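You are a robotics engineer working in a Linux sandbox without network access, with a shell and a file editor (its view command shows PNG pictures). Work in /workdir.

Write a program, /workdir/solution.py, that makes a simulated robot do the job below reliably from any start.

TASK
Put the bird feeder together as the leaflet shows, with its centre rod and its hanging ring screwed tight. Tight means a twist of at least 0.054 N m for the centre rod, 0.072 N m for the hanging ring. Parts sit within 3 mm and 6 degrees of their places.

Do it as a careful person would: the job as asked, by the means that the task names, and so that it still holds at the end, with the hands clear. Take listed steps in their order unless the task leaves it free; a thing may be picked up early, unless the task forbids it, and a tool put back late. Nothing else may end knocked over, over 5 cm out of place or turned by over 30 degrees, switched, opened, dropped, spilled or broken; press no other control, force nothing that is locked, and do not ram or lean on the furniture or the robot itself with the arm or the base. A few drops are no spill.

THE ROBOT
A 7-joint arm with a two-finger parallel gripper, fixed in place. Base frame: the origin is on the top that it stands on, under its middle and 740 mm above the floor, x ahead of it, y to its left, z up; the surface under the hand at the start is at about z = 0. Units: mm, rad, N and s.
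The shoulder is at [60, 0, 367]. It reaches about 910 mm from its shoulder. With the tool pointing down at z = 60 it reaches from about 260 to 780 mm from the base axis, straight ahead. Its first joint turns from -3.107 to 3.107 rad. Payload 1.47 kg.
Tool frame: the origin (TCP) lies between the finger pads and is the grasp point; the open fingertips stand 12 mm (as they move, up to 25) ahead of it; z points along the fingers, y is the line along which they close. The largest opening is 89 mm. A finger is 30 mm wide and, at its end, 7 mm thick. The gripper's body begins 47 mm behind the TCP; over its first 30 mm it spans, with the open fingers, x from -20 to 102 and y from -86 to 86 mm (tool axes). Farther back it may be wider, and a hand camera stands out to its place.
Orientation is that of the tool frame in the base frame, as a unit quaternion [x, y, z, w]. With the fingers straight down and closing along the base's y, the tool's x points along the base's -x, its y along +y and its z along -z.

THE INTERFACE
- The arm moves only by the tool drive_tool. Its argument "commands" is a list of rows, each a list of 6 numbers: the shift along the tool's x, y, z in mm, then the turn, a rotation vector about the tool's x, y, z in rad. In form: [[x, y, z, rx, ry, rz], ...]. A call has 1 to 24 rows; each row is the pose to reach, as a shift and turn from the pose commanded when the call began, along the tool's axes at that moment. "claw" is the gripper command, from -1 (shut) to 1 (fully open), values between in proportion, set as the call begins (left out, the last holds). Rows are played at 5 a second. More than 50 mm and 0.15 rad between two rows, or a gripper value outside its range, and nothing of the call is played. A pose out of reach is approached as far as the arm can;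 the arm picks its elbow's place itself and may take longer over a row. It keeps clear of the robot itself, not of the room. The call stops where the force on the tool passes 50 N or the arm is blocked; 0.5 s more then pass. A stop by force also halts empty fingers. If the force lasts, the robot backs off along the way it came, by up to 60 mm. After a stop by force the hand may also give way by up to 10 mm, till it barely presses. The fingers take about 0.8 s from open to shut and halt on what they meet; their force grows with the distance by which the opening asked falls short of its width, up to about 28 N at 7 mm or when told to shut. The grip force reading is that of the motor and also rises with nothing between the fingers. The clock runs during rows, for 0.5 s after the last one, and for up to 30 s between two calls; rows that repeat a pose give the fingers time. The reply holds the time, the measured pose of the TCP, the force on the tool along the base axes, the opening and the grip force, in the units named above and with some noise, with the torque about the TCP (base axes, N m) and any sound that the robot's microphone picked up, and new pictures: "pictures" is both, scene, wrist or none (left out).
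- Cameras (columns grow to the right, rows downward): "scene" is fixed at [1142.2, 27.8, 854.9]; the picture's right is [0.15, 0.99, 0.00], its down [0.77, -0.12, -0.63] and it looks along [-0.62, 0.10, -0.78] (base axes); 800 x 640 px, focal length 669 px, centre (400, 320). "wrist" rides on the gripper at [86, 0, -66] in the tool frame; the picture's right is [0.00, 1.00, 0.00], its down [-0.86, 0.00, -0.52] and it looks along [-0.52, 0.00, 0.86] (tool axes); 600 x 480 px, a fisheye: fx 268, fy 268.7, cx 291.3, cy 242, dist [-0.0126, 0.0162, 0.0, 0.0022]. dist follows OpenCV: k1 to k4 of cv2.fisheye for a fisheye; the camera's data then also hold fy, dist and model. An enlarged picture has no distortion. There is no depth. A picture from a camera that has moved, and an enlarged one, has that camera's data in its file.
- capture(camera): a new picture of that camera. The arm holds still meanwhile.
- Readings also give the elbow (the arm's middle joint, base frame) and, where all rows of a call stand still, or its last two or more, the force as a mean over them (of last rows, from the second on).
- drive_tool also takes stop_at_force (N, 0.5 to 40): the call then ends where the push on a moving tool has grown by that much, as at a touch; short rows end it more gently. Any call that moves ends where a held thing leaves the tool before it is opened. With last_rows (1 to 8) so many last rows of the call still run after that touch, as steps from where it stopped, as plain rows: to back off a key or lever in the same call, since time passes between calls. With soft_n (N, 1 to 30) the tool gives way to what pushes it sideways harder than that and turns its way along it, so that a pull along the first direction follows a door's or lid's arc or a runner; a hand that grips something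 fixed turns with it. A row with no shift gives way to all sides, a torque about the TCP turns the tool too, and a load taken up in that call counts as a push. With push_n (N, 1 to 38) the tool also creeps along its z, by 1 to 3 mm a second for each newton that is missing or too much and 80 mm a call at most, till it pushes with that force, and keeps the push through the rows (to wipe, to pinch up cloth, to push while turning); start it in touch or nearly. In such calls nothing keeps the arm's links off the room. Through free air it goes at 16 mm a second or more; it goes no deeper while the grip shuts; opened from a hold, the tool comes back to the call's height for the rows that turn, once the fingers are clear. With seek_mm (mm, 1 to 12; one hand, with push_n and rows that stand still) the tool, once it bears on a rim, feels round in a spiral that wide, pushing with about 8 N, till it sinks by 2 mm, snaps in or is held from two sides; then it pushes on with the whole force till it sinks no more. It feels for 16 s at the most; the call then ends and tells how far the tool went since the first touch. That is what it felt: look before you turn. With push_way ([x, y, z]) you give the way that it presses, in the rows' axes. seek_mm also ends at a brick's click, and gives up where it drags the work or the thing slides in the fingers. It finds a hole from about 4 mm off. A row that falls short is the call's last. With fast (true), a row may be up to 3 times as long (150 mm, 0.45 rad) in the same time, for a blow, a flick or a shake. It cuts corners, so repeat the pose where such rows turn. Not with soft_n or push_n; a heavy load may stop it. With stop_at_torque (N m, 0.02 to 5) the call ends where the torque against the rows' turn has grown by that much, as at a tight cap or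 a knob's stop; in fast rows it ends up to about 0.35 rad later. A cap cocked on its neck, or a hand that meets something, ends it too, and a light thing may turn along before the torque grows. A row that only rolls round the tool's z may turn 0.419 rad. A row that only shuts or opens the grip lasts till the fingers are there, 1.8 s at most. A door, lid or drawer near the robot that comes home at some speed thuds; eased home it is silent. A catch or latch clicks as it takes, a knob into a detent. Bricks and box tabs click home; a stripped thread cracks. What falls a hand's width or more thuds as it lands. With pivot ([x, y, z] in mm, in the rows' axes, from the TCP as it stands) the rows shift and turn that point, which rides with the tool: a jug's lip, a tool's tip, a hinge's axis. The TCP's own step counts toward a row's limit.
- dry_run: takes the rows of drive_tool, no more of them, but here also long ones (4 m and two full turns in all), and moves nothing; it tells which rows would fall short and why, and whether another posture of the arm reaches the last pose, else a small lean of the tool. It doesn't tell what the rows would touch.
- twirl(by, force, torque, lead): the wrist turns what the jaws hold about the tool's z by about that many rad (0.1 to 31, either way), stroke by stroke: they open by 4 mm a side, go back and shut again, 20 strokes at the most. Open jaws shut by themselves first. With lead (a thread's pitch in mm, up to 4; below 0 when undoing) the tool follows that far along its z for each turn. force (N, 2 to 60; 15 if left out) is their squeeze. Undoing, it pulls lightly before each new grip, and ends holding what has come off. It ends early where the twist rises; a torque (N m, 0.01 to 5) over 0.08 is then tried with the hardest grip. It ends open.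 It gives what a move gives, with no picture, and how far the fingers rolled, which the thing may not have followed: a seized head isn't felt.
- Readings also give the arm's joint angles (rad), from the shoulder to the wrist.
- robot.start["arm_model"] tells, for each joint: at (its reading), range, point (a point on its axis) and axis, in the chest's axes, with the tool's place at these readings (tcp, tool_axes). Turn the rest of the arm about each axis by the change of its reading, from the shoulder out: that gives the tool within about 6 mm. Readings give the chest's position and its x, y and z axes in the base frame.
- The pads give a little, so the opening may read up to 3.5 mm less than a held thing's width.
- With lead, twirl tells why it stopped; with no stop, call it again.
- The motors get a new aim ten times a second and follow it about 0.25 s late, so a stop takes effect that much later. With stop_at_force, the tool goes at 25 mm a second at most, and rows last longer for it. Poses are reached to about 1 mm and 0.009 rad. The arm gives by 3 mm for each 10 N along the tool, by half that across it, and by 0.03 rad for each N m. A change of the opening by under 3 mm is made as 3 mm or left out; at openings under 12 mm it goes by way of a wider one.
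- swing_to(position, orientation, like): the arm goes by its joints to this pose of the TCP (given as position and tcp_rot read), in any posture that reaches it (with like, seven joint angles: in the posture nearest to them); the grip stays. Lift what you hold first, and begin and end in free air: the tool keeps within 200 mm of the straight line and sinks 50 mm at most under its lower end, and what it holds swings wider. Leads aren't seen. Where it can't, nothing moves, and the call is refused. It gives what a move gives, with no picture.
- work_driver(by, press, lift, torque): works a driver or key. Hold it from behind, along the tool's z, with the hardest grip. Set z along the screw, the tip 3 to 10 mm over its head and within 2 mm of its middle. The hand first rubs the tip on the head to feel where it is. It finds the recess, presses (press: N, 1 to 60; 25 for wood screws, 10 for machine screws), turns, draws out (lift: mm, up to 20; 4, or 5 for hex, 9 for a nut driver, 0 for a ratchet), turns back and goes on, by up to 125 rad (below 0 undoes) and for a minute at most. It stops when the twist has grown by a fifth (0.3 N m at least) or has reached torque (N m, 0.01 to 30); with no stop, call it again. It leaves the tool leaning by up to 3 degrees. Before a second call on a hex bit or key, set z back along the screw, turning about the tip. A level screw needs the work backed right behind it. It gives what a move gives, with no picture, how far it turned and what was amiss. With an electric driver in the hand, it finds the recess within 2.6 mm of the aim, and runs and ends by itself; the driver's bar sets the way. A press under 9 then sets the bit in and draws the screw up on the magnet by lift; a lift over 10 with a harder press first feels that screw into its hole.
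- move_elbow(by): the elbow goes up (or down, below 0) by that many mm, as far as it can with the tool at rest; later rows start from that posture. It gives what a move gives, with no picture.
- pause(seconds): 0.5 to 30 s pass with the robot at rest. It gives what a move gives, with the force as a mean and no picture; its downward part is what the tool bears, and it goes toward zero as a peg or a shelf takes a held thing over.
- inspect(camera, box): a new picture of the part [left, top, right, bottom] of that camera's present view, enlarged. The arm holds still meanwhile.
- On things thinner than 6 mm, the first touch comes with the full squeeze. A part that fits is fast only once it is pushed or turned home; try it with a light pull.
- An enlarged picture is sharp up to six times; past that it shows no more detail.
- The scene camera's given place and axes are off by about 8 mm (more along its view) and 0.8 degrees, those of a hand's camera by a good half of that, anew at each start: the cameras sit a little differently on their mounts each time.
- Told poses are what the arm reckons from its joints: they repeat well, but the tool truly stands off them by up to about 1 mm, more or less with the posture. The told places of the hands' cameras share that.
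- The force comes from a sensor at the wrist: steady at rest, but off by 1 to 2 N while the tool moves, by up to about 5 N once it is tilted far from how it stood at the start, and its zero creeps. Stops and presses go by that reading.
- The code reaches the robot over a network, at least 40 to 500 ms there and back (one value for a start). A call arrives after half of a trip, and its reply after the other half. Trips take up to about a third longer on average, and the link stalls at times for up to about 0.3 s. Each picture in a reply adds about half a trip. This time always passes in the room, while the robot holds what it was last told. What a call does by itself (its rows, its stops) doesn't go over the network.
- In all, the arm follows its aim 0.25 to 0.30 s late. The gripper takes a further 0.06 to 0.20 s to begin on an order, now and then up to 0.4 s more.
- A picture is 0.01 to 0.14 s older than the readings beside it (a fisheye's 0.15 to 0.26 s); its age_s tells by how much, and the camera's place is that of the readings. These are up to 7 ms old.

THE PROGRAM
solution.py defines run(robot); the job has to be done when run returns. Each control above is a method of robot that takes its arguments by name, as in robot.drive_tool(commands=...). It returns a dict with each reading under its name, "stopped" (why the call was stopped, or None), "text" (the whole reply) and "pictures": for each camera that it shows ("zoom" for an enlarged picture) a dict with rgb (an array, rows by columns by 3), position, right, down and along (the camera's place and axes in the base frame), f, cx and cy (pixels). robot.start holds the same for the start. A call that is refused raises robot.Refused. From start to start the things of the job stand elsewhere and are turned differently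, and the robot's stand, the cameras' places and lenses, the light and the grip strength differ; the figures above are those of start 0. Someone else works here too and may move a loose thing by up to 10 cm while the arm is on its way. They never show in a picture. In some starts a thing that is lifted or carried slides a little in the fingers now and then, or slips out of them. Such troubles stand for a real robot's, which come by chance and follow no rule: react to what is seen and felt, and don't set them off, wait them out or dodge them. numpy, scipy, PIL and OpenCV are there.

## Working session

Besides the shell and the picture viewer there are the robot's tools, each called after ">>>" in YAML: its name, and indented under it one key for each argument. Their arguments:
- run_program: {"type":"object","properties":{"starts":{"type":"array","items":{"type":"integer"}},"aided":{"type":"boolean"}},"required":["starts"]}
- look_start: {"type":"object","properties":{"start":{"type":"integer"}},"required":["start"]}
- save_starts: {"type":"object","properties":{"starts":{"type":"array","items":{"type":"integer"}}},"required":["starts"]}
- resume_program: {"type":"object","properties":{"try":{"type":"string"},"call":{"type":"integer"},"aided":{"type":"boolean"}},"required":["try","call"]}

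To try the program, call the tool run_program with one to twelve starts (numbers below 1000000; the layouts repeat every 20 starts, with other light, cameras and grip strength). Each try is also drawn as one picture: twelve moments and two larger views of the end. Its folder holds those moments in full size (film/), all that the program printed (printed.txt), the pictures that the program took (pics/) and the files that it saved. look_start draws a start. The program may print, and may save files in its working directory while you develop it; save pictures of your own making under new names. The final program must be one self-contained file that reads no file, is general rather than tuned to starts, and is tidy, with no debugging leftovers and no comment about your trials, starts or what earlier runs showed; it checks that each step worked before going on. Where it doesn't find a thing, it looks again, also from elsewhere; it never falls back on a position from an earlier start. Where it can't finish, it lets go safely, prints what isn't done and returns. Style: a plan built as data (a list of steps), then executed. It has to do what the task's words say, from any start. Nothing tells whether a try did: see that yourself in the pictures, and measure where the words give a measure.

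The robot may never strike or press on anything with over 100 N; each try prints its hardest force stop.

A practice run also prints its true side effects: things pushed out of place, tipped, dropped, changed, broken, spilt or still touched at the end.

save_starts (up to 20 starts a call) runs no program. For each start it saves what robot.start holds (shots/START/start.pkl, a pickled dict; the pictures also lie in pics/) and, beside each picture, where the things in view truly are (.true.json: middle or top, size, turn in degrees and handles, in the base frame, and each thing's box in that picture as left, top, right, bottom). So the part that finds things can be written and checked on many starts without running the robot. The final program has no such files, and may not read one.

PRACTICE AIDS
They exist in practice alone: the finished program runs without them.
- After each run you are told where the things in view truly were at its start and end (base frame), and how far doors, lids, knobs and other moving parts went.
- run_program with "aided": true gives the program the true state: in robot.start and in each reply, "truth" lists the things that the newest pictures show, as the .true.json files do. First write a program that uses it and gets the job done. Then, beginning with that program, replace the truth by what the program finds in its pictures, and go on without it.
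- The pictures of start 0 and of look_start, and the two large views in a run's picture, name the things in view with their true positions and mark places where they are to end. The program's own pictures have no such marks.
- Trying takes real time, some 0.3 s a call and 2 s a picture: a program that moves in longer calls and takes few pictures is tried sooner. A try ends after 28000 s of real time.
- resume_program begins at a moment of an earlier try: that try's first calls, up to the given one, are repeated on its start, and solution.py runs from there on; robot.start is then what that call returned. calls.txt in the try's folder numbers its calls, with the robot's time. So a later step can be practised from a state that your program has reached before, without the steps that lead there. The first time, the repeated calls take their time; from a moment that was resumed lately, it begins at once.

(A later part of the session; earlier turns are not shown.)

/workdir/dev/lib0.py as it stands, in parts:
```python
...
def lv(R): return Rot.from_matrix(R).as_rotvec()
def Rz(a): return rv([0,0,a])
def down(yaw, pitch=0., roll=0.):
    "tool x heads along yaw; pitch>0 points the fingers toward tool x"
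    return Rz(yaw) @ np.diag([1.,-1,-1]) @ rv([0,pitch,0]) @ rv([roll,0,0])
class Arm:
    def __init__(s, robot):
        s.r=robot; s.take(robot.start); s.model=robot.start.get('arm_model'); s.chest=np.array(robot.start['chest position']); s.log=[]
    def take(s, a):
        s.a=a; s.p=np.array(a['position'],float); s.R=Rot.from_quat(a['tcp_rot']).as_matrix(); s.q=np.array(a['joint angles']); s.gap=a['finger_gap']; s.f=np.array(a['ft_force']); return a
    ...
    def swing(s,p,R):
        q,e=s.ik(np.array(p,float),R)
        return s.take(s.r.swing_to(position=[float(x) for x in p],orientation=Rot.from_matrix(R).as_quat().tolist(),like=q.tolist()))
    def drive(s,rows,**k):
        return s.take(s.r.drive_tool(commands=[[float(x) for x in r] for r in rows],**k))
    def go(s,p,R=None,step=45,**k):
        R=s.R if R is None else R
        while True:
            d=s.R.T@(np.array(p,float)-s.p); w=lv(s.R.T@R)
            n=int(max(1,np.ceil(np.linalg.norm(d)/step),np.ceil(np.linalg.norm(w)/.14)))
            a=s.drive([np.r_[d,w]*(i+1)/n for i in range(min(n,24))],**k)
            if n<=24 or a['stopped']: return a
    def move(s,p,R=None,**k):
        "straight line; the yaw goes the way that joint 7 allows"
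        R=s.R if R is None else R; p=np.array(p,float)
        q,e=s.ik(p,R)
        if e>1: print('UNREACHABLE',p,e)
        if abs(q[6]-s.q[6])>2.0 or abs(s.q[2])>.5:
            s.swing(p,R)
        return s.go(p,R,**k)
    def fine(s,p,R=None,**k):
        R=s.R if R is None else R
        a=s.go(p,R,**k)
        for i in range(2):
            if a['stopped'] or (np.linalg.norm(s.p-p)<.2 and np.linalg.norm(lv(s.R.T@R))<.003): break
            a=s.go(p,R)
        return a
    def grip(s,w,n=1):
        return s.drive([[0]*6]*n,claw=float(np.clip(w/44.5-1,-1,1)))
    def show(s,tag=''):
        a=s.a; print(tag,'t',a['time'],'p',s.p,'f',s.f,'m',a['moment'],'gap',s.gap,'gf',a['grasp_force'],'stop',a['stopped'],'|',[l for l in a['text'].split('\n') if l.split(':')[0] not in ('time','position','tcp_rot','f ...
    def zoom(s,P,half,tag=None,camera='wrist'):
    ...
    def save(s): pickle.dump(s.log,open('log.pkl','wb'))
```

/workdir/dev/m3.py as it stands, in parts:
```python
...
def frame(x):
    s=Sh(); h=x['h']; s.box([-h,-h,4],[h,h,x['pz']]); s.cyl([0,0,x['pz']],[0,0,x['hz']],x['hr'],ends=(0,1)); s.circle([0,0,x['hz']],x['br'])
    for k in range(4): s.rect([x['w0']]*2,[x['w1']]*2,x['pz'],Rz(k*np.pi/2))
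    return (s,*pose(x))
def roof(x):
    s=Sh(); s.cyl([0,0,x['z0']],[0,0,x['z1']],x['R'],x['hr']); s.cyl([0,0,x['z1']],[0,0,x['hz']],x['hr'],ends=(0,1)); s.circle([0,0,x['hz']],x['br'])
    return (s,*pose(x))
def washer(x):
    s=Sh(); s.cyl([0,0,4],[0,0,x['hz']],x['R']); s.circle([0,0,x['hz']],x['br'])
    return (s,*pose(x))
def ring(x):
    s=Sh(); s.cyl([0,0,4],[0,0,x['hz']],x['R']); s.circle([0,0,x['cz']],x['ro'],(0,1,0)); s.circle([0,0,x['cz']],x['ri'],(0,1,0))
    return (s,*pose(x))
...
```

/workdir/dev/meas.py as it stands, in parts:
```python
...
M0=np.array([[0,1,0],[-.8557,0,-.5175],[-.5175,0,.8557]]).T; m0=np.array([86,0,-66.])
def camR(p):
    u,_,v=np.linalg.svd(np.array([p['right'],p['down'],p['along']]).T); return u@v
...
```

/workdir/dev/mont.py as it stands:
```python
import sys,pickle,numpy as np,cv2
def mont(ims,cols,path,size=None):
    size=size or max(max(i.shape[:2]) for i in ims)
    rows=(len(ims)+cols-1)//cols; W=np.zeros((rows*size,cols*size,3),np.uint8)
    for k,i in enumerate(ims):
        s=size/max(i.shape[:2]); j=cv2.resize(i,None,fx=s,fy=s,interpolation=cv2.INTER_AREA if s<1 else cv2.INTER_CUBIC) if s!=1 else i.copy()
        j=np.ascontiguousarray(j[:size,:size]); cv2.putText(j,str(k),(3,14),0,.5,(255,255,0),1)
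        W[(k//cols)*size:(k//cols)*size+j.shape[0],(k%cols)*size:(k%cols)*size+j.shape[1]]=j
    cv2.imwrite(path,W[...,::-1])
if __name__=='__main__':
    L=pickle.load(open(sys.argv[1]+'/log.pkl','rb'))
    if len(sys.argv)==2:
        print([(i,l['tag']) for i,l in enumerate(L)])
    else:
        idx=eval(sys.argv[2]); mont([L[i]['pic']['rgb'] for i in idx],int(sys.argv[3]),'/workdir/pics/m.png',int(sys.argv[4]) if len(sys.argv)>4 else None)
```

View /workdir/pics/m.png

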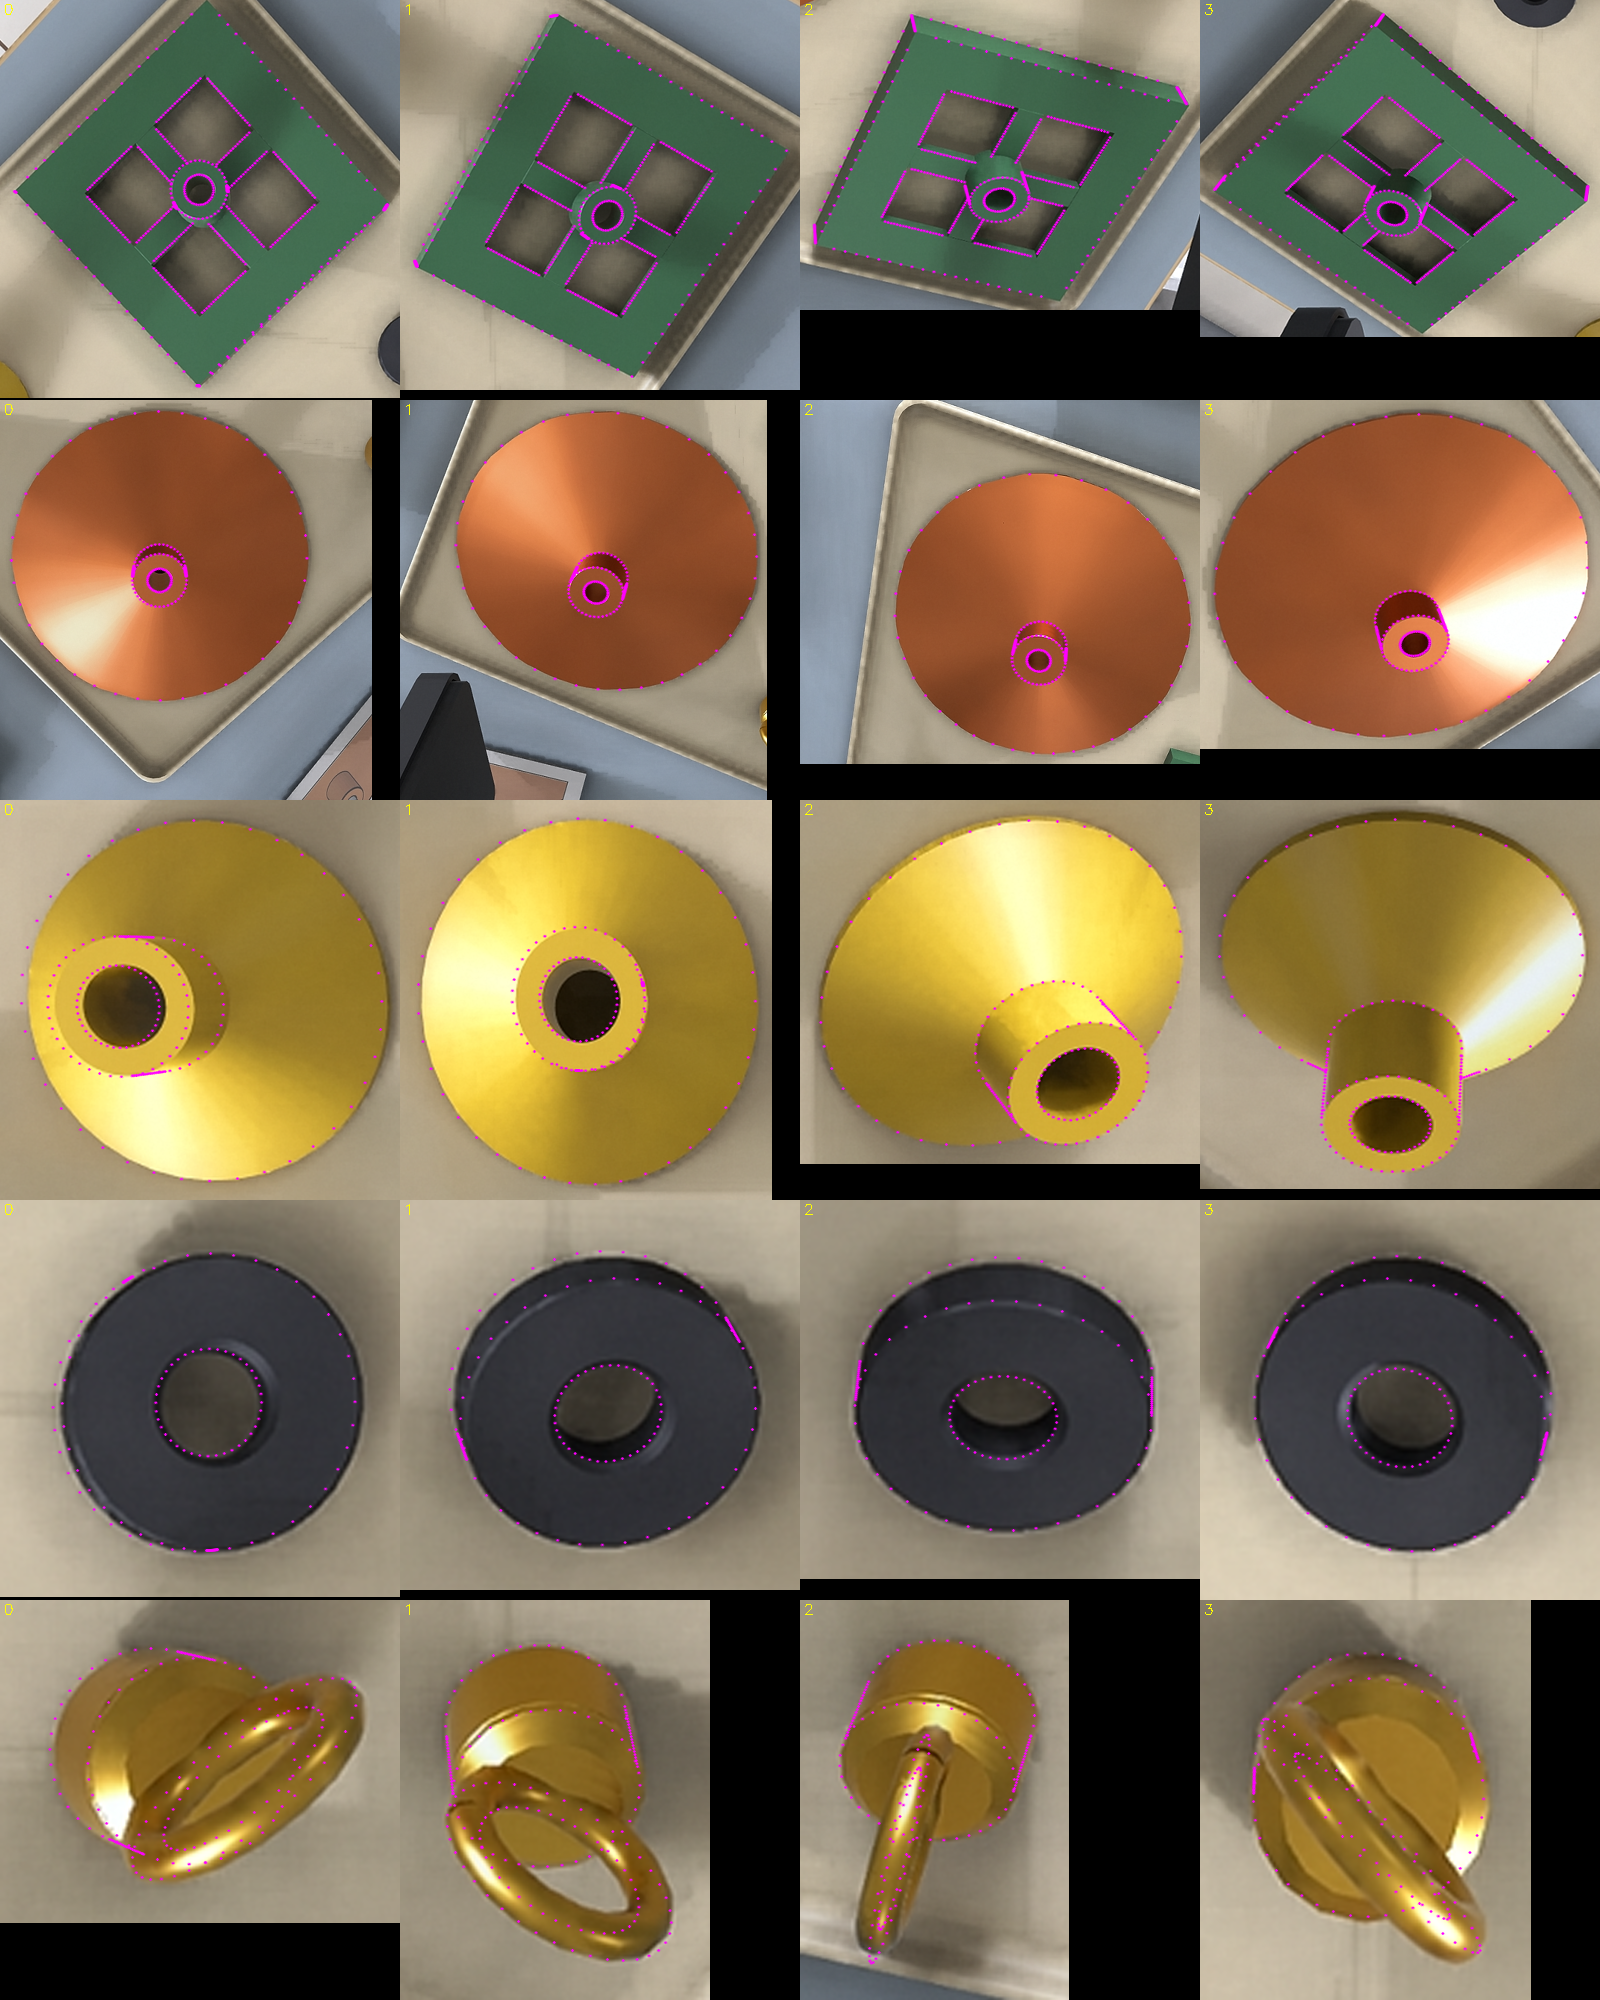

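```bash
cd /workdir
python3 - <<'EOF'
s=open('/workdir/dev/lib0.py').read()
s=s.replace("for i in range(min(n,24))],**k)\n            if n<=24","for i in list(range(min(n,23)))+([n-1] if n<=23 and 'stop_at_force' not in k else [])],**k)\n            if n<=23")
s=s.replace("""'chest axes')])""","""'chest axes',"joints allow a turn about the tool's z of")])""")
s+='''
    def lower(s,z,f=5,tag='lower',**k):
        a=s.go([s.p[0],s.p[1],z],step=8,stop_at_force=f,**k); s.show(tag); return a
    def up(s,z): return s.go([s.p[0],s.p[1],z])
rad=np.radians
BC=np.array([503.0,41.8,0]); BY=rad(139.05)
def onbase(v): return BC+Rz(BY)@np.array(v,float)
def ontray(v): return np.array([431.45,254.64,0])+Rz(rad(135))@np.array(v,float)
'''
open('/workdir/dev/lib0.py','w').write(s)
EOF
cat > dev/e3.py <<'EOF'
def run(robot):
    A=Arm(robot)
    try:
        A.swing([461,-40,400],down(rad(45)))
        R=down(rad(45)); P=ontray([194.4,0,0])
        A.move(P+[0,0,230],R,claw=-.3); A.fine(P+[0,0,200],R); A.zoom(P+[0,0,130],60,'rod')
        A.fine(P+[0,0,152],R); A.show('at rod'); A.grip(0,2); A.show('grip')
        A.up(200); A.show('lifted'); A.up(300); A.zoom(A.p+[0,0,-90],80,'rod held')
        A.move(BC+[0,0,260],R); A.fine(BC+[0,0,180],R); A.zoom(BC+[0,0,30],40,'rod over'); A.zoom(BC+[0,0,30],30,'rod over','scene')
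        A.lower(155,4)
        A.zoom(BC+[0,0,30],40,'rod on');A.zoom(BC+[0,0,30],30,'rod on','scene')
        A.drive([[0]*6]*3,push_n=5); A.show('push')
        for k in range(4):
            A.take(robot.twirl(by=25,force=20,torque=.075,lead=1)); A.show('twirl'); print(A.q)
            A.zoom(BC+[0,0,30],40,'tw','scene'); print([(t['name'],t['centre'],t['yaw']) for t in A.log[-1]['truth'] if 'base' in t['name'] or 'rod' in t['name']])
            if 'tight' in A.a['text'] or 'twist' in A.a['text']: break
    finally:
        A.save()
EOF
cat dev/lib0.py dev/e3.py > solution.py
```

```text
(no output)
```

>>> run_program:
  starts: [0]
  aided: true

```text
start 0: the program ran to its end; ended at 135 s after 28 calls; force stops 0; side effects: none; picture: runs/006_start0/film.png
truly, at the start (base frame, mm): feeder base middle [503.0, 42.0, 13.0], turned 139.0 degrees; seed cone middle [729.0, -30.0, 21.0], turned 133.0 degrees; grooved post middle [431.0, 255.0, 54.0], turned 135.0 degrees; clear pane middle [160.0, 221.0, 44.0], turned 135.0 degrees; perch middle [258.0, 124.0, 25.0], turned 135.0 degrees; grooved post middle [397.0, 289.0, 54.0], turned 135.0 degrees; clear pane middle [194.0, 255.0, 44.0], turned 135.0 degrees; perch middle [291.0, 157.0, 25.0], turned 135.0 degrees; grooved post middle [363.0, 323.0, 54.0], turned 135.0 degrees; clear pane middle [227.0, 288.0, 44.0], turned 135.0 degrees; perch middle [325.0, 190.0, 25.0], turned 135.0 degrees; grooved post middle [329.0, 356.0, 54.0], turned 135.0 degrees; clear pane middle [260.0, 321.0, 44.0], turned 135.0 degrees; perch middle [358.0, 224.0, 25.0], turned 135.0 degrees; top frame middle [815.0, -130.0, 16.0], turned 133.0 degrees; copper roof middle [640.0, -154.0, 24.0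], turned 133.0 degrees
truly, at the end (base frame, mm): feeder base middle [502.0, 41.0, 13.0], turned 137.0 degrees; seed cone middle [729.0, -30.0, 21.0], turned 133.0 degrees; grooved post middle [431.0, 255.0, 54.0], turned 135.0 degrees; clear pane middle [160.0, 221.0, 44.0], turned 135.0 degrees; perch middle [258.0, 124.0, 25.0], turned 135.0 degrees; grooved post middle [397.0, 289.0, 54.0], turned 135.0 degrees; clear pane middle [194.0, 255.0, 44.0], turned 135.0 degrees; perch middle [291.0, 157.0, 25.0], turned 135.0 degrees; grooved post middle [363.0, 323.0, 54.0], turned 135.0 degrees; clear pane middle [227.0, 288.0, 44.0], turned 135.0 degrees; perch middle [325.0, 190.0, 25.0], turned 135.0 degrees; grooved post middle [329.0, 356.0, 54.0], turned 135.0 degrees; clear pane middle [260.0, 321.0, 44.0], turned 135.0 degrees; perch middle [358.0, 224.0, 25.0], turned 135.0 degrees; top frame middle [815.0, -130.0, 16.0], turned 133.0 degrees; copper roof middle [640.0, -154.0, 24.0], turned 133.0 degrees
at rod t 16.7 p [294.  391.9 152.1] f [ 0.   0.2 -0.1] m [-0.04, -0.01, 0.0] gap 31.1 gf 0.1 stop None | []
grip t 18.4 p [293.9 392.  152. ] f [-0.1  0.3 -0.1] m [-0.03, -0.01, 0.0] gap 10.1 gf 28.3 stop None | ['mean force: [0.02, 0.18, -0.07]']
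lifted t 19.9 p [294.3 392.2 199.8] f [ 0.   0.  -0.7] m [0.01, -0.01, -0.01] gap 10.1 gf 27.5 stop None | []
lower t 34.2 p [502.9  41.7 166.1] f [-0.5  0.1  0.8] m [0.02, 0.08, -0.01] gap 10.1 gf 27.5 stop stopped in row 4: the force on the tool changed by as much as was asked; the commanded pose now lies on the row's line, as far along as the tool got | ["stopped in row 4: the force on the tool changed by as much as was asked; the commanded pose now lies on the row's line, as far along as the tool got"]
push t 36.9 p [503.   41.7 166.1] f [-3.1 -0.3  6.7] m [0.03, 0.19, 0.0] gap 10.1 gf 27.8 stop None | ['mean force: [-2.27, -0.19, 4.81]']
twirl t 98.9 p [501.8  41.7 163.3] f [-0.2  0.  -0.3] m [-0.01, -0.01, -0.01] gap 15.7 gf 0.0 stop None | ['mean force: [0.04, -0.13, -0.35]', 'fingers rolled: 19.199', 'strokes: 7']
[ 0.35  0.2  -0.26  2.33  0.07  0.64  2.76]
[('feeder base', [502.0, 41.0, 13.0], 138.0)]
twirl t 134.2 p [502.3  40.6 161.4] f [0.  0.  0.1] m [-0.01, 0.01, 0.0] gap 15.7 gf 0.1 stop the twist at the wrist rose to the torque asked for | ['mean force: [0.01, -0.02, -0.07]', 'fingers rolled: 5.376', 'strokes: 4', 'stopped: the twist at the wrist rose to the torque asked for']
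[ 0.21  0.2  -0.12  2.33  0.02  0.62  1.47]
[('feeder base', [502.0, 41.0, 13.0], 137.0)]
```

```bash
cd /workdir; python3 dev/mont.py runs/006_start0 "range(8)" 4 450; cat runs/006_start0/calls.txt | tr '\n' ';'
```

```text
1 4.6 s swing_to;2 8.1 s drive_tool;3 9.3 s drive_tool;4 10.7 s drive_tool;5 11.9 s drive_tool;6 12.3 s inspect;7 14.1 s drive_tool;8 15.4 s drive_tool;9 16.7 s drive_tool;10 18.4 s drive_tool;11 19.9 s drive_tool;12 21.6 s drive_tool;13 22.0 s inspect;14 25.1 s swing_to;15 27.2 s drive_tool;16 28.7 s drive_tool;17 30.0 s drive_tool;18 31.3 s drive_tool;19 31.7 s inspect;20 32.2 s inspect;21 34.2 s drive_tool;22 34.6 s inspect;23 35.2 s inspect;24 36.9 s drive_tool;25 98.9 s twirl;26 99.2 s inspect;27 134.2 s twirl;28 134.6 s inspect;
```

View /workdir/pics/m.png

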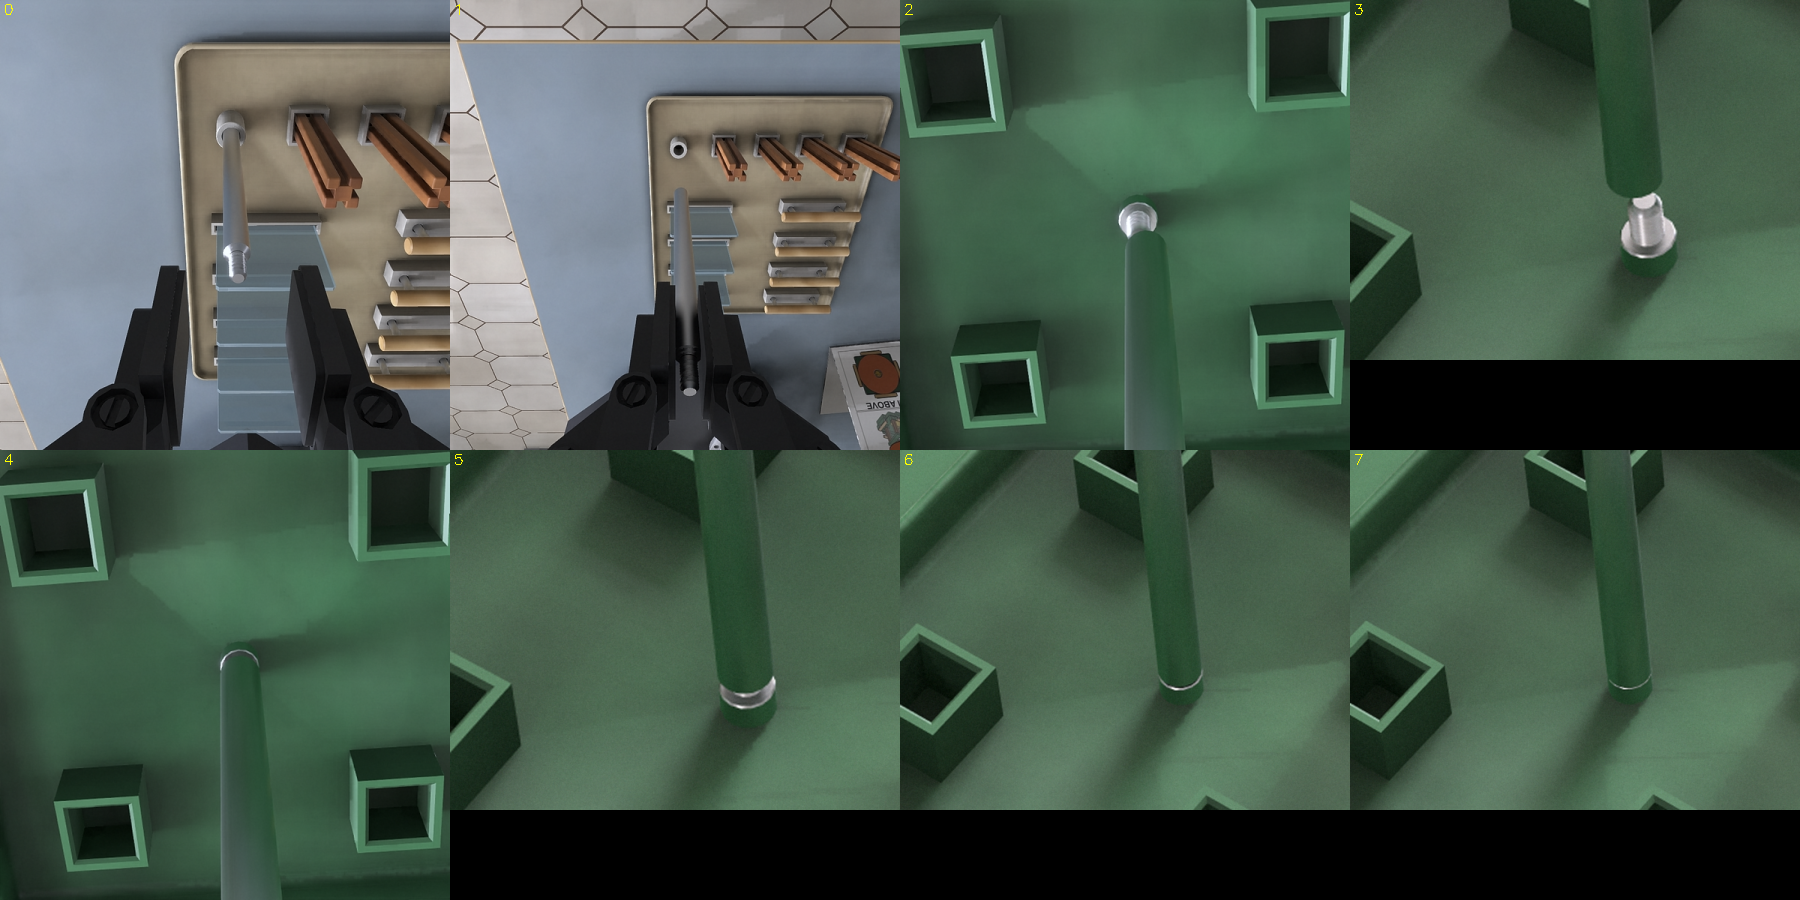

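```bash
cd /workdir
cat > dev/e4.py <<'EOF'
def run(robot):
    A=Arm(robot)
    try:
        A.grip(0,2); A.show('grip')
        def mz(n=4):
            m=[A.take(robot.pause(seconds=.5))['moment'][2] for i in range(n)]; return np.round(np.mean(m),3), m
        print(mz(8))
        for k in range(14):
            A.drive([[0,0,0,0,0,.05]]); print(k,round(A.q[6],3),mz(),A.f,A.p,[l for l in A.a['text'].split('\n') if 'sound' in l or 'hear' in l])
        A.zoom(BC+[0,0,30],100,'tw','scene'); print([(t['name'],t['centre'],t['yaw']) for t in A.log[-1]['truth'] if 'base' in t['name'] or 'rod' in t['name']])
        for k in range(14):
            A.drive([[0,0,0,0,0,-.05]]); print(k,round(A.q[6],3),mz(),A.f,A.p,[l for l in A.a['text'].split('\n') if 'sound' in l or 'hear' in l])
        A.zoom(BC+[0,0,30],100,'tw','scene'); print([(t['name'],t['centre'],t['yaw']) for t in A.log[-1]['truth'] if 'base' in t['name'] or 'rod' in t['name']])
    finally:
        A.save()
EOF
cat dev/lib0.py dev/e4.py > solution.py
python3 - <<'EOF'
import sys; sys.path.insert(0,'/workdir/dev')
from meas import *
np.set_printoptions(precision=4)
L=pickle.load(open('/workdir/runs/006_start0/log.pkl','rb'))
for l in L:
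    if l['camera']=='wrist':
        T=camR(l['pic'])@M0.T; print(l['tag'],lv(down(np.pi/4).T@l['R']),lv(down(np.pi/4).T@T), l['pic']['position']-l['p']-T@m0)
EOF
```

```text
rod [-0.0015  0.0037 -0.0005] [-0.0021  0.0048  0.0022] [ 1.6797 -0.5538  0.0865]
rod held [-0.0023  0.0055  0.0014] [-0.0023  0.006   0.002 ] [ 1.6589 -1.0173 -0.119 ]
rod over [-0.0055 -0.0023 -0.0005] [-0.0073 -0.0014  0.0018] [ 1.6537 -0.7096  0.0215]
rod on [-0.0048 -0.0041  0.0014] [-0.0056 -0.0012  0.002 ] [ 1.5699 -0.608   0.0044]
```

>>> resume_program:
  try: "006_start0"
  call: 28
  aided: true

```text
start 0: the program crashed; ended at 239 s after 79 calls; force stops 0; side effects: bf rod is still touched; picture: runs/007_start0/film.png
truly, at the start (base frame, mm): feeder base middle [503.0, 42.0, 13.0], turned 139.0 degrees; seed cone middle [729.0, -30.0, 21.0], turned 133.0 degrees; grooved post middle [431.0, 255.0, 54.0], turned 135.0 degrees; clear pane middle [160.0, 221.0, 44.0], turned 135.0 degrees; perch middle [258.0, 124.0, 25.0], turned 135.0 degrees; grooved post middle [397.0, 289.0, 54.0], turned 135.0 degrees; clear pane middle [194.0, 255.0, 44.0], turned 135.0 degrees; perch middle [291.0, 157.0, 25.0], turned 135.0 degrees; grooved post middle [363.0, 323.0, 54.0], turned 135.0 degrees; clear pane middle [227.0, 288.0, 44.0], turned 135.0 degrees; perch middle [325.0, 190.0, 25.0], turned 135.0 degrees; grooved post middle [329.0, 356.0, 54.0], turned 135.0 degrees; clear pane middle [260.0, 321.0, 44.0], turned 135.0 degrees; perch middle [358.0, 224.0, 25.0], turned 135.0 degrees; top frame middle [815.0, -130.0, 16.0], turned 133.0 degrees; copper roof middle [640.0, -154.0, 24.0], turned 133.0 degrees
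truly, at the end (base frame, mm): feeder base middle [502.0, 41.0, 13.0], turned 137.0 degrees; seed cone middle [729.0, -30.0, 21.0], turned 133.0 degrees; grooved post middle [431.0, 255.0, 54.0], turned 135.0 degrees; clear pane middle [160.0, 221.0, 44.0], turned 135.0 degrees; perch middle [258.0, 124.0, 25.0], turned 135.0 degrees; grooved post middle [397.0, 289.0, 54.0], turned 135.0 degrees; clear pane middle [194.0, 255.0, 44.0], turned 135.0 degrees; perch middle [291.0, 157.0, 25.0], turned 135.0 degrees; grooved post middle [363.0, 323.0, 54.0], turned 135.0 degrees; clear pane middle [227.0, 288.0, 44.0], turned 135.0 degrees; perch middle [325.0, 190.0, 25.0], turned 135.0 degrees; grooved post middle [329.0, 356.0, 54.0], turned 135.0 degrees; clear pane middle [260.0, 321.0, 44.0], turned 135.0 degrees; perch middle [358.0, 224.0, 25.0], turned 135.0 degrees; top frame middle [815.0, -130.0, 16.0], turned 133.0 degrees; copper roof middle [640.0, -154.0, 24.0], turned 133.0 degrees
grip t 136.4 p [502.3  40.6 161.5] f [-0.2 -0.1  0.1] m [0.0, 0.0, 0.02] gap 9.4 gf 28.3 stop None | ['mean force: [-0.05, -0.09, 0.06]']
(np.float64(0.001), [0.01, 0.0, 0.0, 0.0, 0.0, 0.0, 0.0, 0.0])
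0 1.511 (np.float64(0.03), [0.05, 0.03, 0.02, 0.02]) [-0.4 -0.1  0.2] [502.3  40.5 161.5] []
1 1.562 (np.float64(0.048), [0.07, 0.05, 0.04, 0.03]) [-0.1 -0.3  0.3] [502.1  40.5 161.5] []
2 1.613 (np.float64(0.04), [0.06, 0.04, 0.03, 0.03]) [-0.3  0.   0.2] [502.1  40.5 161.5] []
3 1.655 (np.float64(0.045), [0.06, 0.05, 0.04, 0.03]) [-0.4 -0.3  0.3] [502.   40.5 161.5] []
4 1.707 (np.float64(0.055), [0.07, 0.06, 0.05, 0.04]) [-0.5 -0.2  0.3] [502.   40.4 161.5] []
5 1.754 (np.float64(0.065), [0.09, 0.08, 0.05, 0.04]) [-0.3  0.4  0.3] [501.9  40.5 161.5] []
6 1.799 (np.float64(0.07), [0.09, 0.08, 0.06, 0.05]) [-0.4 -0.4  0.3] [501.9  40.5 161.5] []
7 1.854 (np.float64(0.058), [0.08, 0.06, 0.05, 0.04]) [-0.3  0.5 -0.3] [501.9  40.6 161.5] []
8 1.895 (np.float64(0.042), [0.06, 0.04, 0.04, 0.03]) [-0.5 -0.3  0. ] [501.8  40.6 161.5] []
9 1.95 (np.float64(0.038), [0.06, 0.04, 0.03, 0.02]) [-2.8  0.3  1.1] [502.   40.6 161.5] []
10 1.993 (np.float64(0.01), [0.02, 0.02, 0.0, 0.0]) [-1.2 -0.4  0.2] [501.8  40.5 161.5] []
11 2.042 (np.float64(0.012), [0.03, 0.02, 0.0, 0.0]) [-3.   0.   1.1] [501.9  40.6 161.5] []
12 2.091 (np.float64(-0.005), [0.01, 0.0, -0.01, -0.02]) [-2.8  0.5  0.8] [502.   41.  161.4] []
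13 2.143 (np.float64(0.012), [0.04, 0.01, 0.0, 0.0]) [-3.   0.6  1.2] [502.3  41.  161.5] []
Traceback (most recent call last):
  File "solution.py", line 95, in run
    A.zoom(BC+[0,0,30],100,'tw','scene'); print([(t['name'],t['centre'],t['yaw']) for t in A.log[-1]['truth'] if 'base' in t['name'] or 'rod' in t['name']])
    ~~~~~~^^^^^^^^^^^^^^^^^^^^^^^^^^^^^^
  File "solution.py", line 66, in zoom
    k=s.r.start['pictures']['scene']; c=np.array(P)-k['position']; z=c@k['along']; u=np.array([k['cx']+k['f']*(c@k['right'])/z,k['cy']+k['f']*(c@k['down'])/z]); h=k['f']*half/z; W,H=800,640
      ~~~~~~~~~~~~~~~~~~~~~^^^^^^^^^
KeyError: 'scene'
```

```bash
cd /workdir; python3 - <<'EOF'
s=open('/workdir/dev/lib0.py').read()
s=s.replace("s.model=robot.start.get('arm_model');","s.st=robot.start if 'arm_model' in robot.start else pickle.load(open('/workdir/shots/0/start.pkl','rb')); s.model=s.st['arm_model'];").replace("k=s.r.start['pictures']['scene']","k=s.st['pictures']['scene']")
open('/workdir/dev/lib0.py','w').write(s)
EOF
cat > dev/e4.py <<'EOF'
def run(robot):
    A=Arm(robot)
    try:
        A.grip(0,2); A.show('grip'); A.zoom(A.p,40,'h')
        for k in range(12):
            A.drive([[0,0,0,0,0,.06]]); A.show(k)
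        A.zoom(A.p,40,'h')
        A.zoom(BC+[0,0,30],100,'tw','scene'); print([(t['name'],t['centre'],t['yaw']) for t in A.log[-1]['truth'] if 'base' in t['name'] or 'rod' in t['name']])
        for k in range(10):
            A.drive([[0,0,0,0,0,-.06]]); A.show(k)
        A.zoom(BC+[0,0,30],100,'tw','scene'); print([(t['name'],t['centre'],t['yaw']) for t in A.log[-1]['truth'] if 'base' in t['name'] or 'rod' in t['name']])
    finally:
        A.save()
EOF
cat dev/lib0.py dev/e4.py > solution.py
```

```text
(no output)
```

>>> resume_program:
  try: "006_start0"
  call: 28
  aided: true

```text
start 0: the program crashed; ended at 151 s after 15 calls; force stops 0; side effects: bf rod is still touched; picture: runs/008_start0/film.png
truly, at the start (base frame, mm): feeder base middle [503.0, 42.0, 13.0], turned 139.0 degrees; seed cone middle [729.0, -30.0, 21.0], turned 133.0 degrees; grooved post middle [431.0, 255.0, 54.0], turned 135.0 degrees; clear pane middle [160.0, 221.0, 44.0], turned 135.0 degrees; perch middle [258.0, 124.0, 25.0], turned 135.0 degrees; grooved post middle [397.0, 289.0, 54.0], turned 135.0 degrees; clear pane middle [194.0, 255.0, 44.0], turned 135.0 degrees; perch middle [291.0, 157.0, 25.0], turned 135.0 degrees; grooved post middle [363.0, 323.0, 54.0], turned 135.0 degrees; clear pane middle [227.0, 288.0, 44.0], turned 135.0 degrees; perch middle [325.0, 190.0, 25.0], turned 135.0 degrees; grooved post middle [329.0, 356.0, 54.0], turned 135.0 degrees; clear pane middle [260.0, 321.0, 44.0], turned 135.0 degrees; perch middle [358.0, 224.0, 25.0], turned 135.0 degrees; top frame middle [815.0, -130.0, 16.0], turned 133.0 degrees; copper roof middle [640.0, -154.0, 24.0], turned 133.0 degrees
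truly, at the end (base frame, mm): feeder base middle [502.0, 42.0, 13.0], turned 136.0 degrees; seed cone middle [729.0, -30.0, 21.0], turned 133.0 degrees; grooved post middle [431.0, 255.0, 54.0], turned 135.0 degrees; clear pane middle [160.0, 221.0, 44.0], turned 135.0 degrees; perch middle [258.0, 124.0, 25.0], turned 135.0 degrees; grooved post middle [397.0, 289.0, 54.0], turned 135.0 degrees; clear pane middle [194.0, 255.0, 44.0], turned 135.0 degrees; perch middle [291.0, 157.0, 25.0], turned 135.0 degrees; grooved post middle [363.0, 323.0, 54.0], turned 135.0 degrees; clear pane middle [227.0, 288.0, 44.0], turned 135.0 degrees; perch middle [325.0, 190.0, 25.0], turned 135.0 degrees; grooved post middle [329.0, 356.0, 54.0], turned 135.0 degrees; clear pane middle [260.0, 321.0, 44.0], turned 135.0 degrees; perch middle [358.0, 224.0, 25.0], turned 135.0 degrees; top frame middle [815.0, -130.0, 16.0], turned 133.0 degrees; copper roof middle [640.0, -154.0, 24.0], turned 133.0 degrees
grip t 136.5 p [502.3  40.5 161.5] f [-0.1 -0.2  0.1] m [0.01, 0.01, 0.02] gap 9.4 gf 28.3 stop None | ['mean force: [-0.05, -0.09, 0.08]']
0 t 138.1 p [502.2  40.5 161.5] f [-0.1 -0.5  0.2] m [-0.01, 0.02, 0.09] gap 9.4 gf 28.2 stop None | []
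1 t 139.2 p [502.1  40.6 161.5] f [-0.3 -0.4  0.3] m [0.0, -0.01, 0.09] gap 9.4 gf 28.2 stop None | []
2 t 140.3 p [502.1  40.5 161.5] f [-0.2  0.   0.2] m [-0.01, 0.02, 0.09] gap 9.4 gf 27.7 stop None | []
3 t 141.4 p [502.   40.4 161.5] f [-0.5 -0.1  0. ] m [0.01, 0.0, 0.1] gap 9.4 gf 27.7 stop None | []
4 t 142.5 p [501.9  40.4 161.5] f [-0.5 -0.2  0.1] m [0.02, -0.01, 0.14] gap 10.1 gf 27.7 stop None | []
5 t 143.6 p [501.9  40.4 161.5] f [-0.3 -0.7  0.1] m [0.01, 0.01, 0.13] gap 10.1 gf 27.7 stop None | []
6 t 144.7 p [501.8  40.6 161.5] f [-0.2  0.   0.2] m [0.0, -0.01, 0.12] gap 10.1 gf 27.8 stop None | []
7 t 145.8 p [501.8  40.3 161.5] f [-0.6 -0.3  0.3] m [0.01, 0.0, 0.08] gap 10.1 gf 27.9 stop None | []
8 t 146.9 p [501.8  40.1 161.5] f [-1.  -0.6  0.5] m [0.01, 0.02, 0.06] gap 10.1 gf 28.4 stop None | []
9 t 148.0 p [501.8  40.3 161.4] f [-2.9 -0.3  1.2] m [-0.02, 0.05, 0.04] gap 10.1 gf 28.0 stop None | []
10 t 149.1 p [501.9  40.9 161.6] f [-3.1  0.   1.1] m [-0.01, 0.0, 0.03] gap 10.1 gf 27.7 stop None | []
11 t 150.2 p [501.9  41.4 161.6] f [-2.1  1.4  0.6] m [0.04, 0.11, 0.07] gap 9.4 gf 27.9 stop None | []
Traceback (most recent call last):
  File "solution.py", line 93, in run
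    A.zoom(BC+[0,0,30],100,'tw','scene'); print([(t['name'],t['centre'],t['yaw']) for t in A.log[-1]['truth'] if 'base' in t['name'] or 'rod' in t['name']])
    ~~~~~~^^^^^^^^^^^^^^^^^^^^^^^^^^^^^^
  File "solution.py", line 66, in zoom
    k=s.st['pictures']['scene']; c=np.array(P)-k['position']; z=c@k['along']; u=np.array([k['cx']+k['f']*(c@k['right'])/z,k['cy']+k['f']*(c@k['down'])/z]); h=k['f']*half/z; W,H=800,640
      ~~~~~~~~~~~~~~~~^^^^^^^^^
KeyError: 'scene'
```

```bash
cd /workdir
python3 - <<'EOF'
s=open('/workdir/dev/lib0.py').read()
s=s.replace("s.st=robot.start if 'arm_model' in robot.start else pickle.load(open('/workdir/shots/0/start.pkl','rb')); s.model=s.st['arm_model'];","s.model=robot.start['arm_model'];")
s=s.replace("k=s.st['pictures']['scene']","k=dict(position=np.array([1142.2,27.8,854.9]),right=np.array([.155,.9879,0]),down=np.array([.7697,-.1208,-.6269]),along=np.array([-.6193,.0972,-.7791]),f=668.6,cx=400,cy=320)")
open('/workdir/dev/lib0.py','w').write(s)
EOF
cat > dev/e5.py <<'EOF'
def run(robot):
    A=Arm(robot)
    try:
        A.swing([461,-40,400],down(rad(0)))
        cam=np.array([1142.2,27.8,854.9]); P=np.array([700,20,420.]); v=(P-cam)/np.linalg.norm(P-cam); az=np.arctan2(v[1],v[0])
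        # hand seen square-on along tool y, then along tool x
        z=np.cross(v,np.cross([0,0,-1],v)); z/=np.linalg.norm(z)
        z=-np.cross(np.cross([0,0,1],v),v); z=z/np.linalg.norm(z)*np.sign(-z[2])
        for tag,R in(('y',np.c_[np.cross(v,z),v,z]),('x',np.c_[-v,np.cross(z,-v),z])):
            A.swing(P,R); A.fine(P,R)
            for w in(10,89):
                A.grip(w,3); A.zoom(P-R[:,2]*70,125,tag+str(w),'scene')
    finally:
        A.save()
EOF
cat dev/lib0.py dev/e5.py > solution.py
```

```text
(no output)
```

>>> run_program:
  starts: [0]
  aided: true

```text
start 0: the program ran to its end; ended at 29 s after 17 calls; force stops 0; side effects: none; picture: runs/009_start0/film.png
truly, at the start (base frame, mm): feeder base middle [503.0, 42.0, 13.0], turned 139.0 degrees; seed cone middle [729.0, -30.0, 21.0], turned 133.0 degrees; grooved post middle [431.0, 255.0, 54.0], turned 135.0 degrees; clear pane middle [160.0, 221.0, 44.0], turned 135.0 degrees; perch middle [258.0, 124.0, 25.0], turned 135.0 degrees; grooved post middle [397.0, 289.0, 54.0], turned 135.0 degrees; clear pane middle [194.0, 255.0, 44.0], turned 135.0 degrees; perch middle [291.0, 157.0, 25.0], turned 135.0 degrees; grooved post middle [363.0, 323.0, 54.0], turned 135.0 degrees; clear pane middle [227.0, 288.0, 44.0], turned 135.0 degrees; perch middle [325.0, 190.0, 25.0], turned 135.0 degrees; grooved post middle [329.0, 356.0, 54.0], turned 135.0 degrees; clear pane middle [260.0, 321.0, 44.0], turned 135.0 degrees; perch middle [358.0, 224.0, 25.0], turned 135.0 degrees; top frame middle [815.0, -130.0, 16.0], turned 133.0 degrees; copper roof middle [640.0, -154.0, 24.0], turned 133.0 degrees
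truly, at the end (base frame, mm): feeder base middle [503.0, 42.0, 13.0], turned 139.0 degrees; seed cone middle [729.0, -30.0, 21.0], turned 133.0 degrees; grooved post middle [431.0, 255.0, 54.0], turned 135.0 degrees; clear pane middle [160.0, 221.0, 44.0], turned 135.0 degrees; perch middle [258.0, 124.0, 25.0], turned 135.0 degrees; grooved post middle [397.0, 289.0, 54.0], turned 135.0 degrees; clear pane middle [194.0, 255.0, 44.0], turned 135.0 degrees; perch middle [291.0, 157.0, 25.0], turned 135.0 degrees; grooved post middle [363.0, 323.0, 54.0], turned 135.0 degrees; clear pane middle [227.0, 288.0, 44.0], turned 135.0 degrees; perch middle [325.0, 190.0, 25.0], turned 135.0 degrees; grooved post middle [329.0, 356.0, 54.0], turned 135.0 degrees; clear pane middle [260.0, 321.0, 44.0], turned 135.0 degrees; perch middle [358.0, 224.0, 25.0], turned 135.0 degrees; top frame middle [815.0, -130.0, 16.0], turned 133.0 degrees; copper roof middle [640.0, -154.0, 24.0], turned 133.0 degrees
```

```bash
cd /workdir/dev; cat > m4.py <<'EOF'
from meas import *
L=pickle.load(open('/workdir/runs/009_start0/log.pkl','rb')); out=[]
for l in L[:4]:
    if l['tag']=='y89': continue
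    p=l['pic']; Rc=camR(p); ax=0 if l['tag'][0]=='y' else 1; k=2.6
    g=np.mgrid[-200:40:1/k,-115:115:1/k]; T=np.zeros(g.shape[1:]+(3,)); T[...,2]=g[0]; T[...,ax]=g[1]
    v=(l['p']+T@l['R'].T-p['position'])@Rc; im=cv2.remap(p['rgb'],(p['cx']+p['f']*v[...,0]/v[...,2]).astype('f'),(p['cy']+p['f']*v[...,1]/v[...,2]).astype('f'),1)
    im=(255*(im/255.)**.6).astype(np.uint8)
    for z in range(-200,40,20): y=int((z+200)*k); im[y,::3]=(255,0,0); cv2.putText(im,str(z),(0,y+10),0,.4,(255,0,0))
    for x in range(-100,115,20): y=int((x+115)*k); im[::3,y]=(255,0,0); cv2.putText(im,str(x),(y,im.shape[0]-3),0,.4,(255,0,0))
    out.append(im)
cv2.imwrite('/workdir/pics/m.png',np.hstack(out)[...,::-1])
EOF
python3 m4.py
```

```text
(no output)
```

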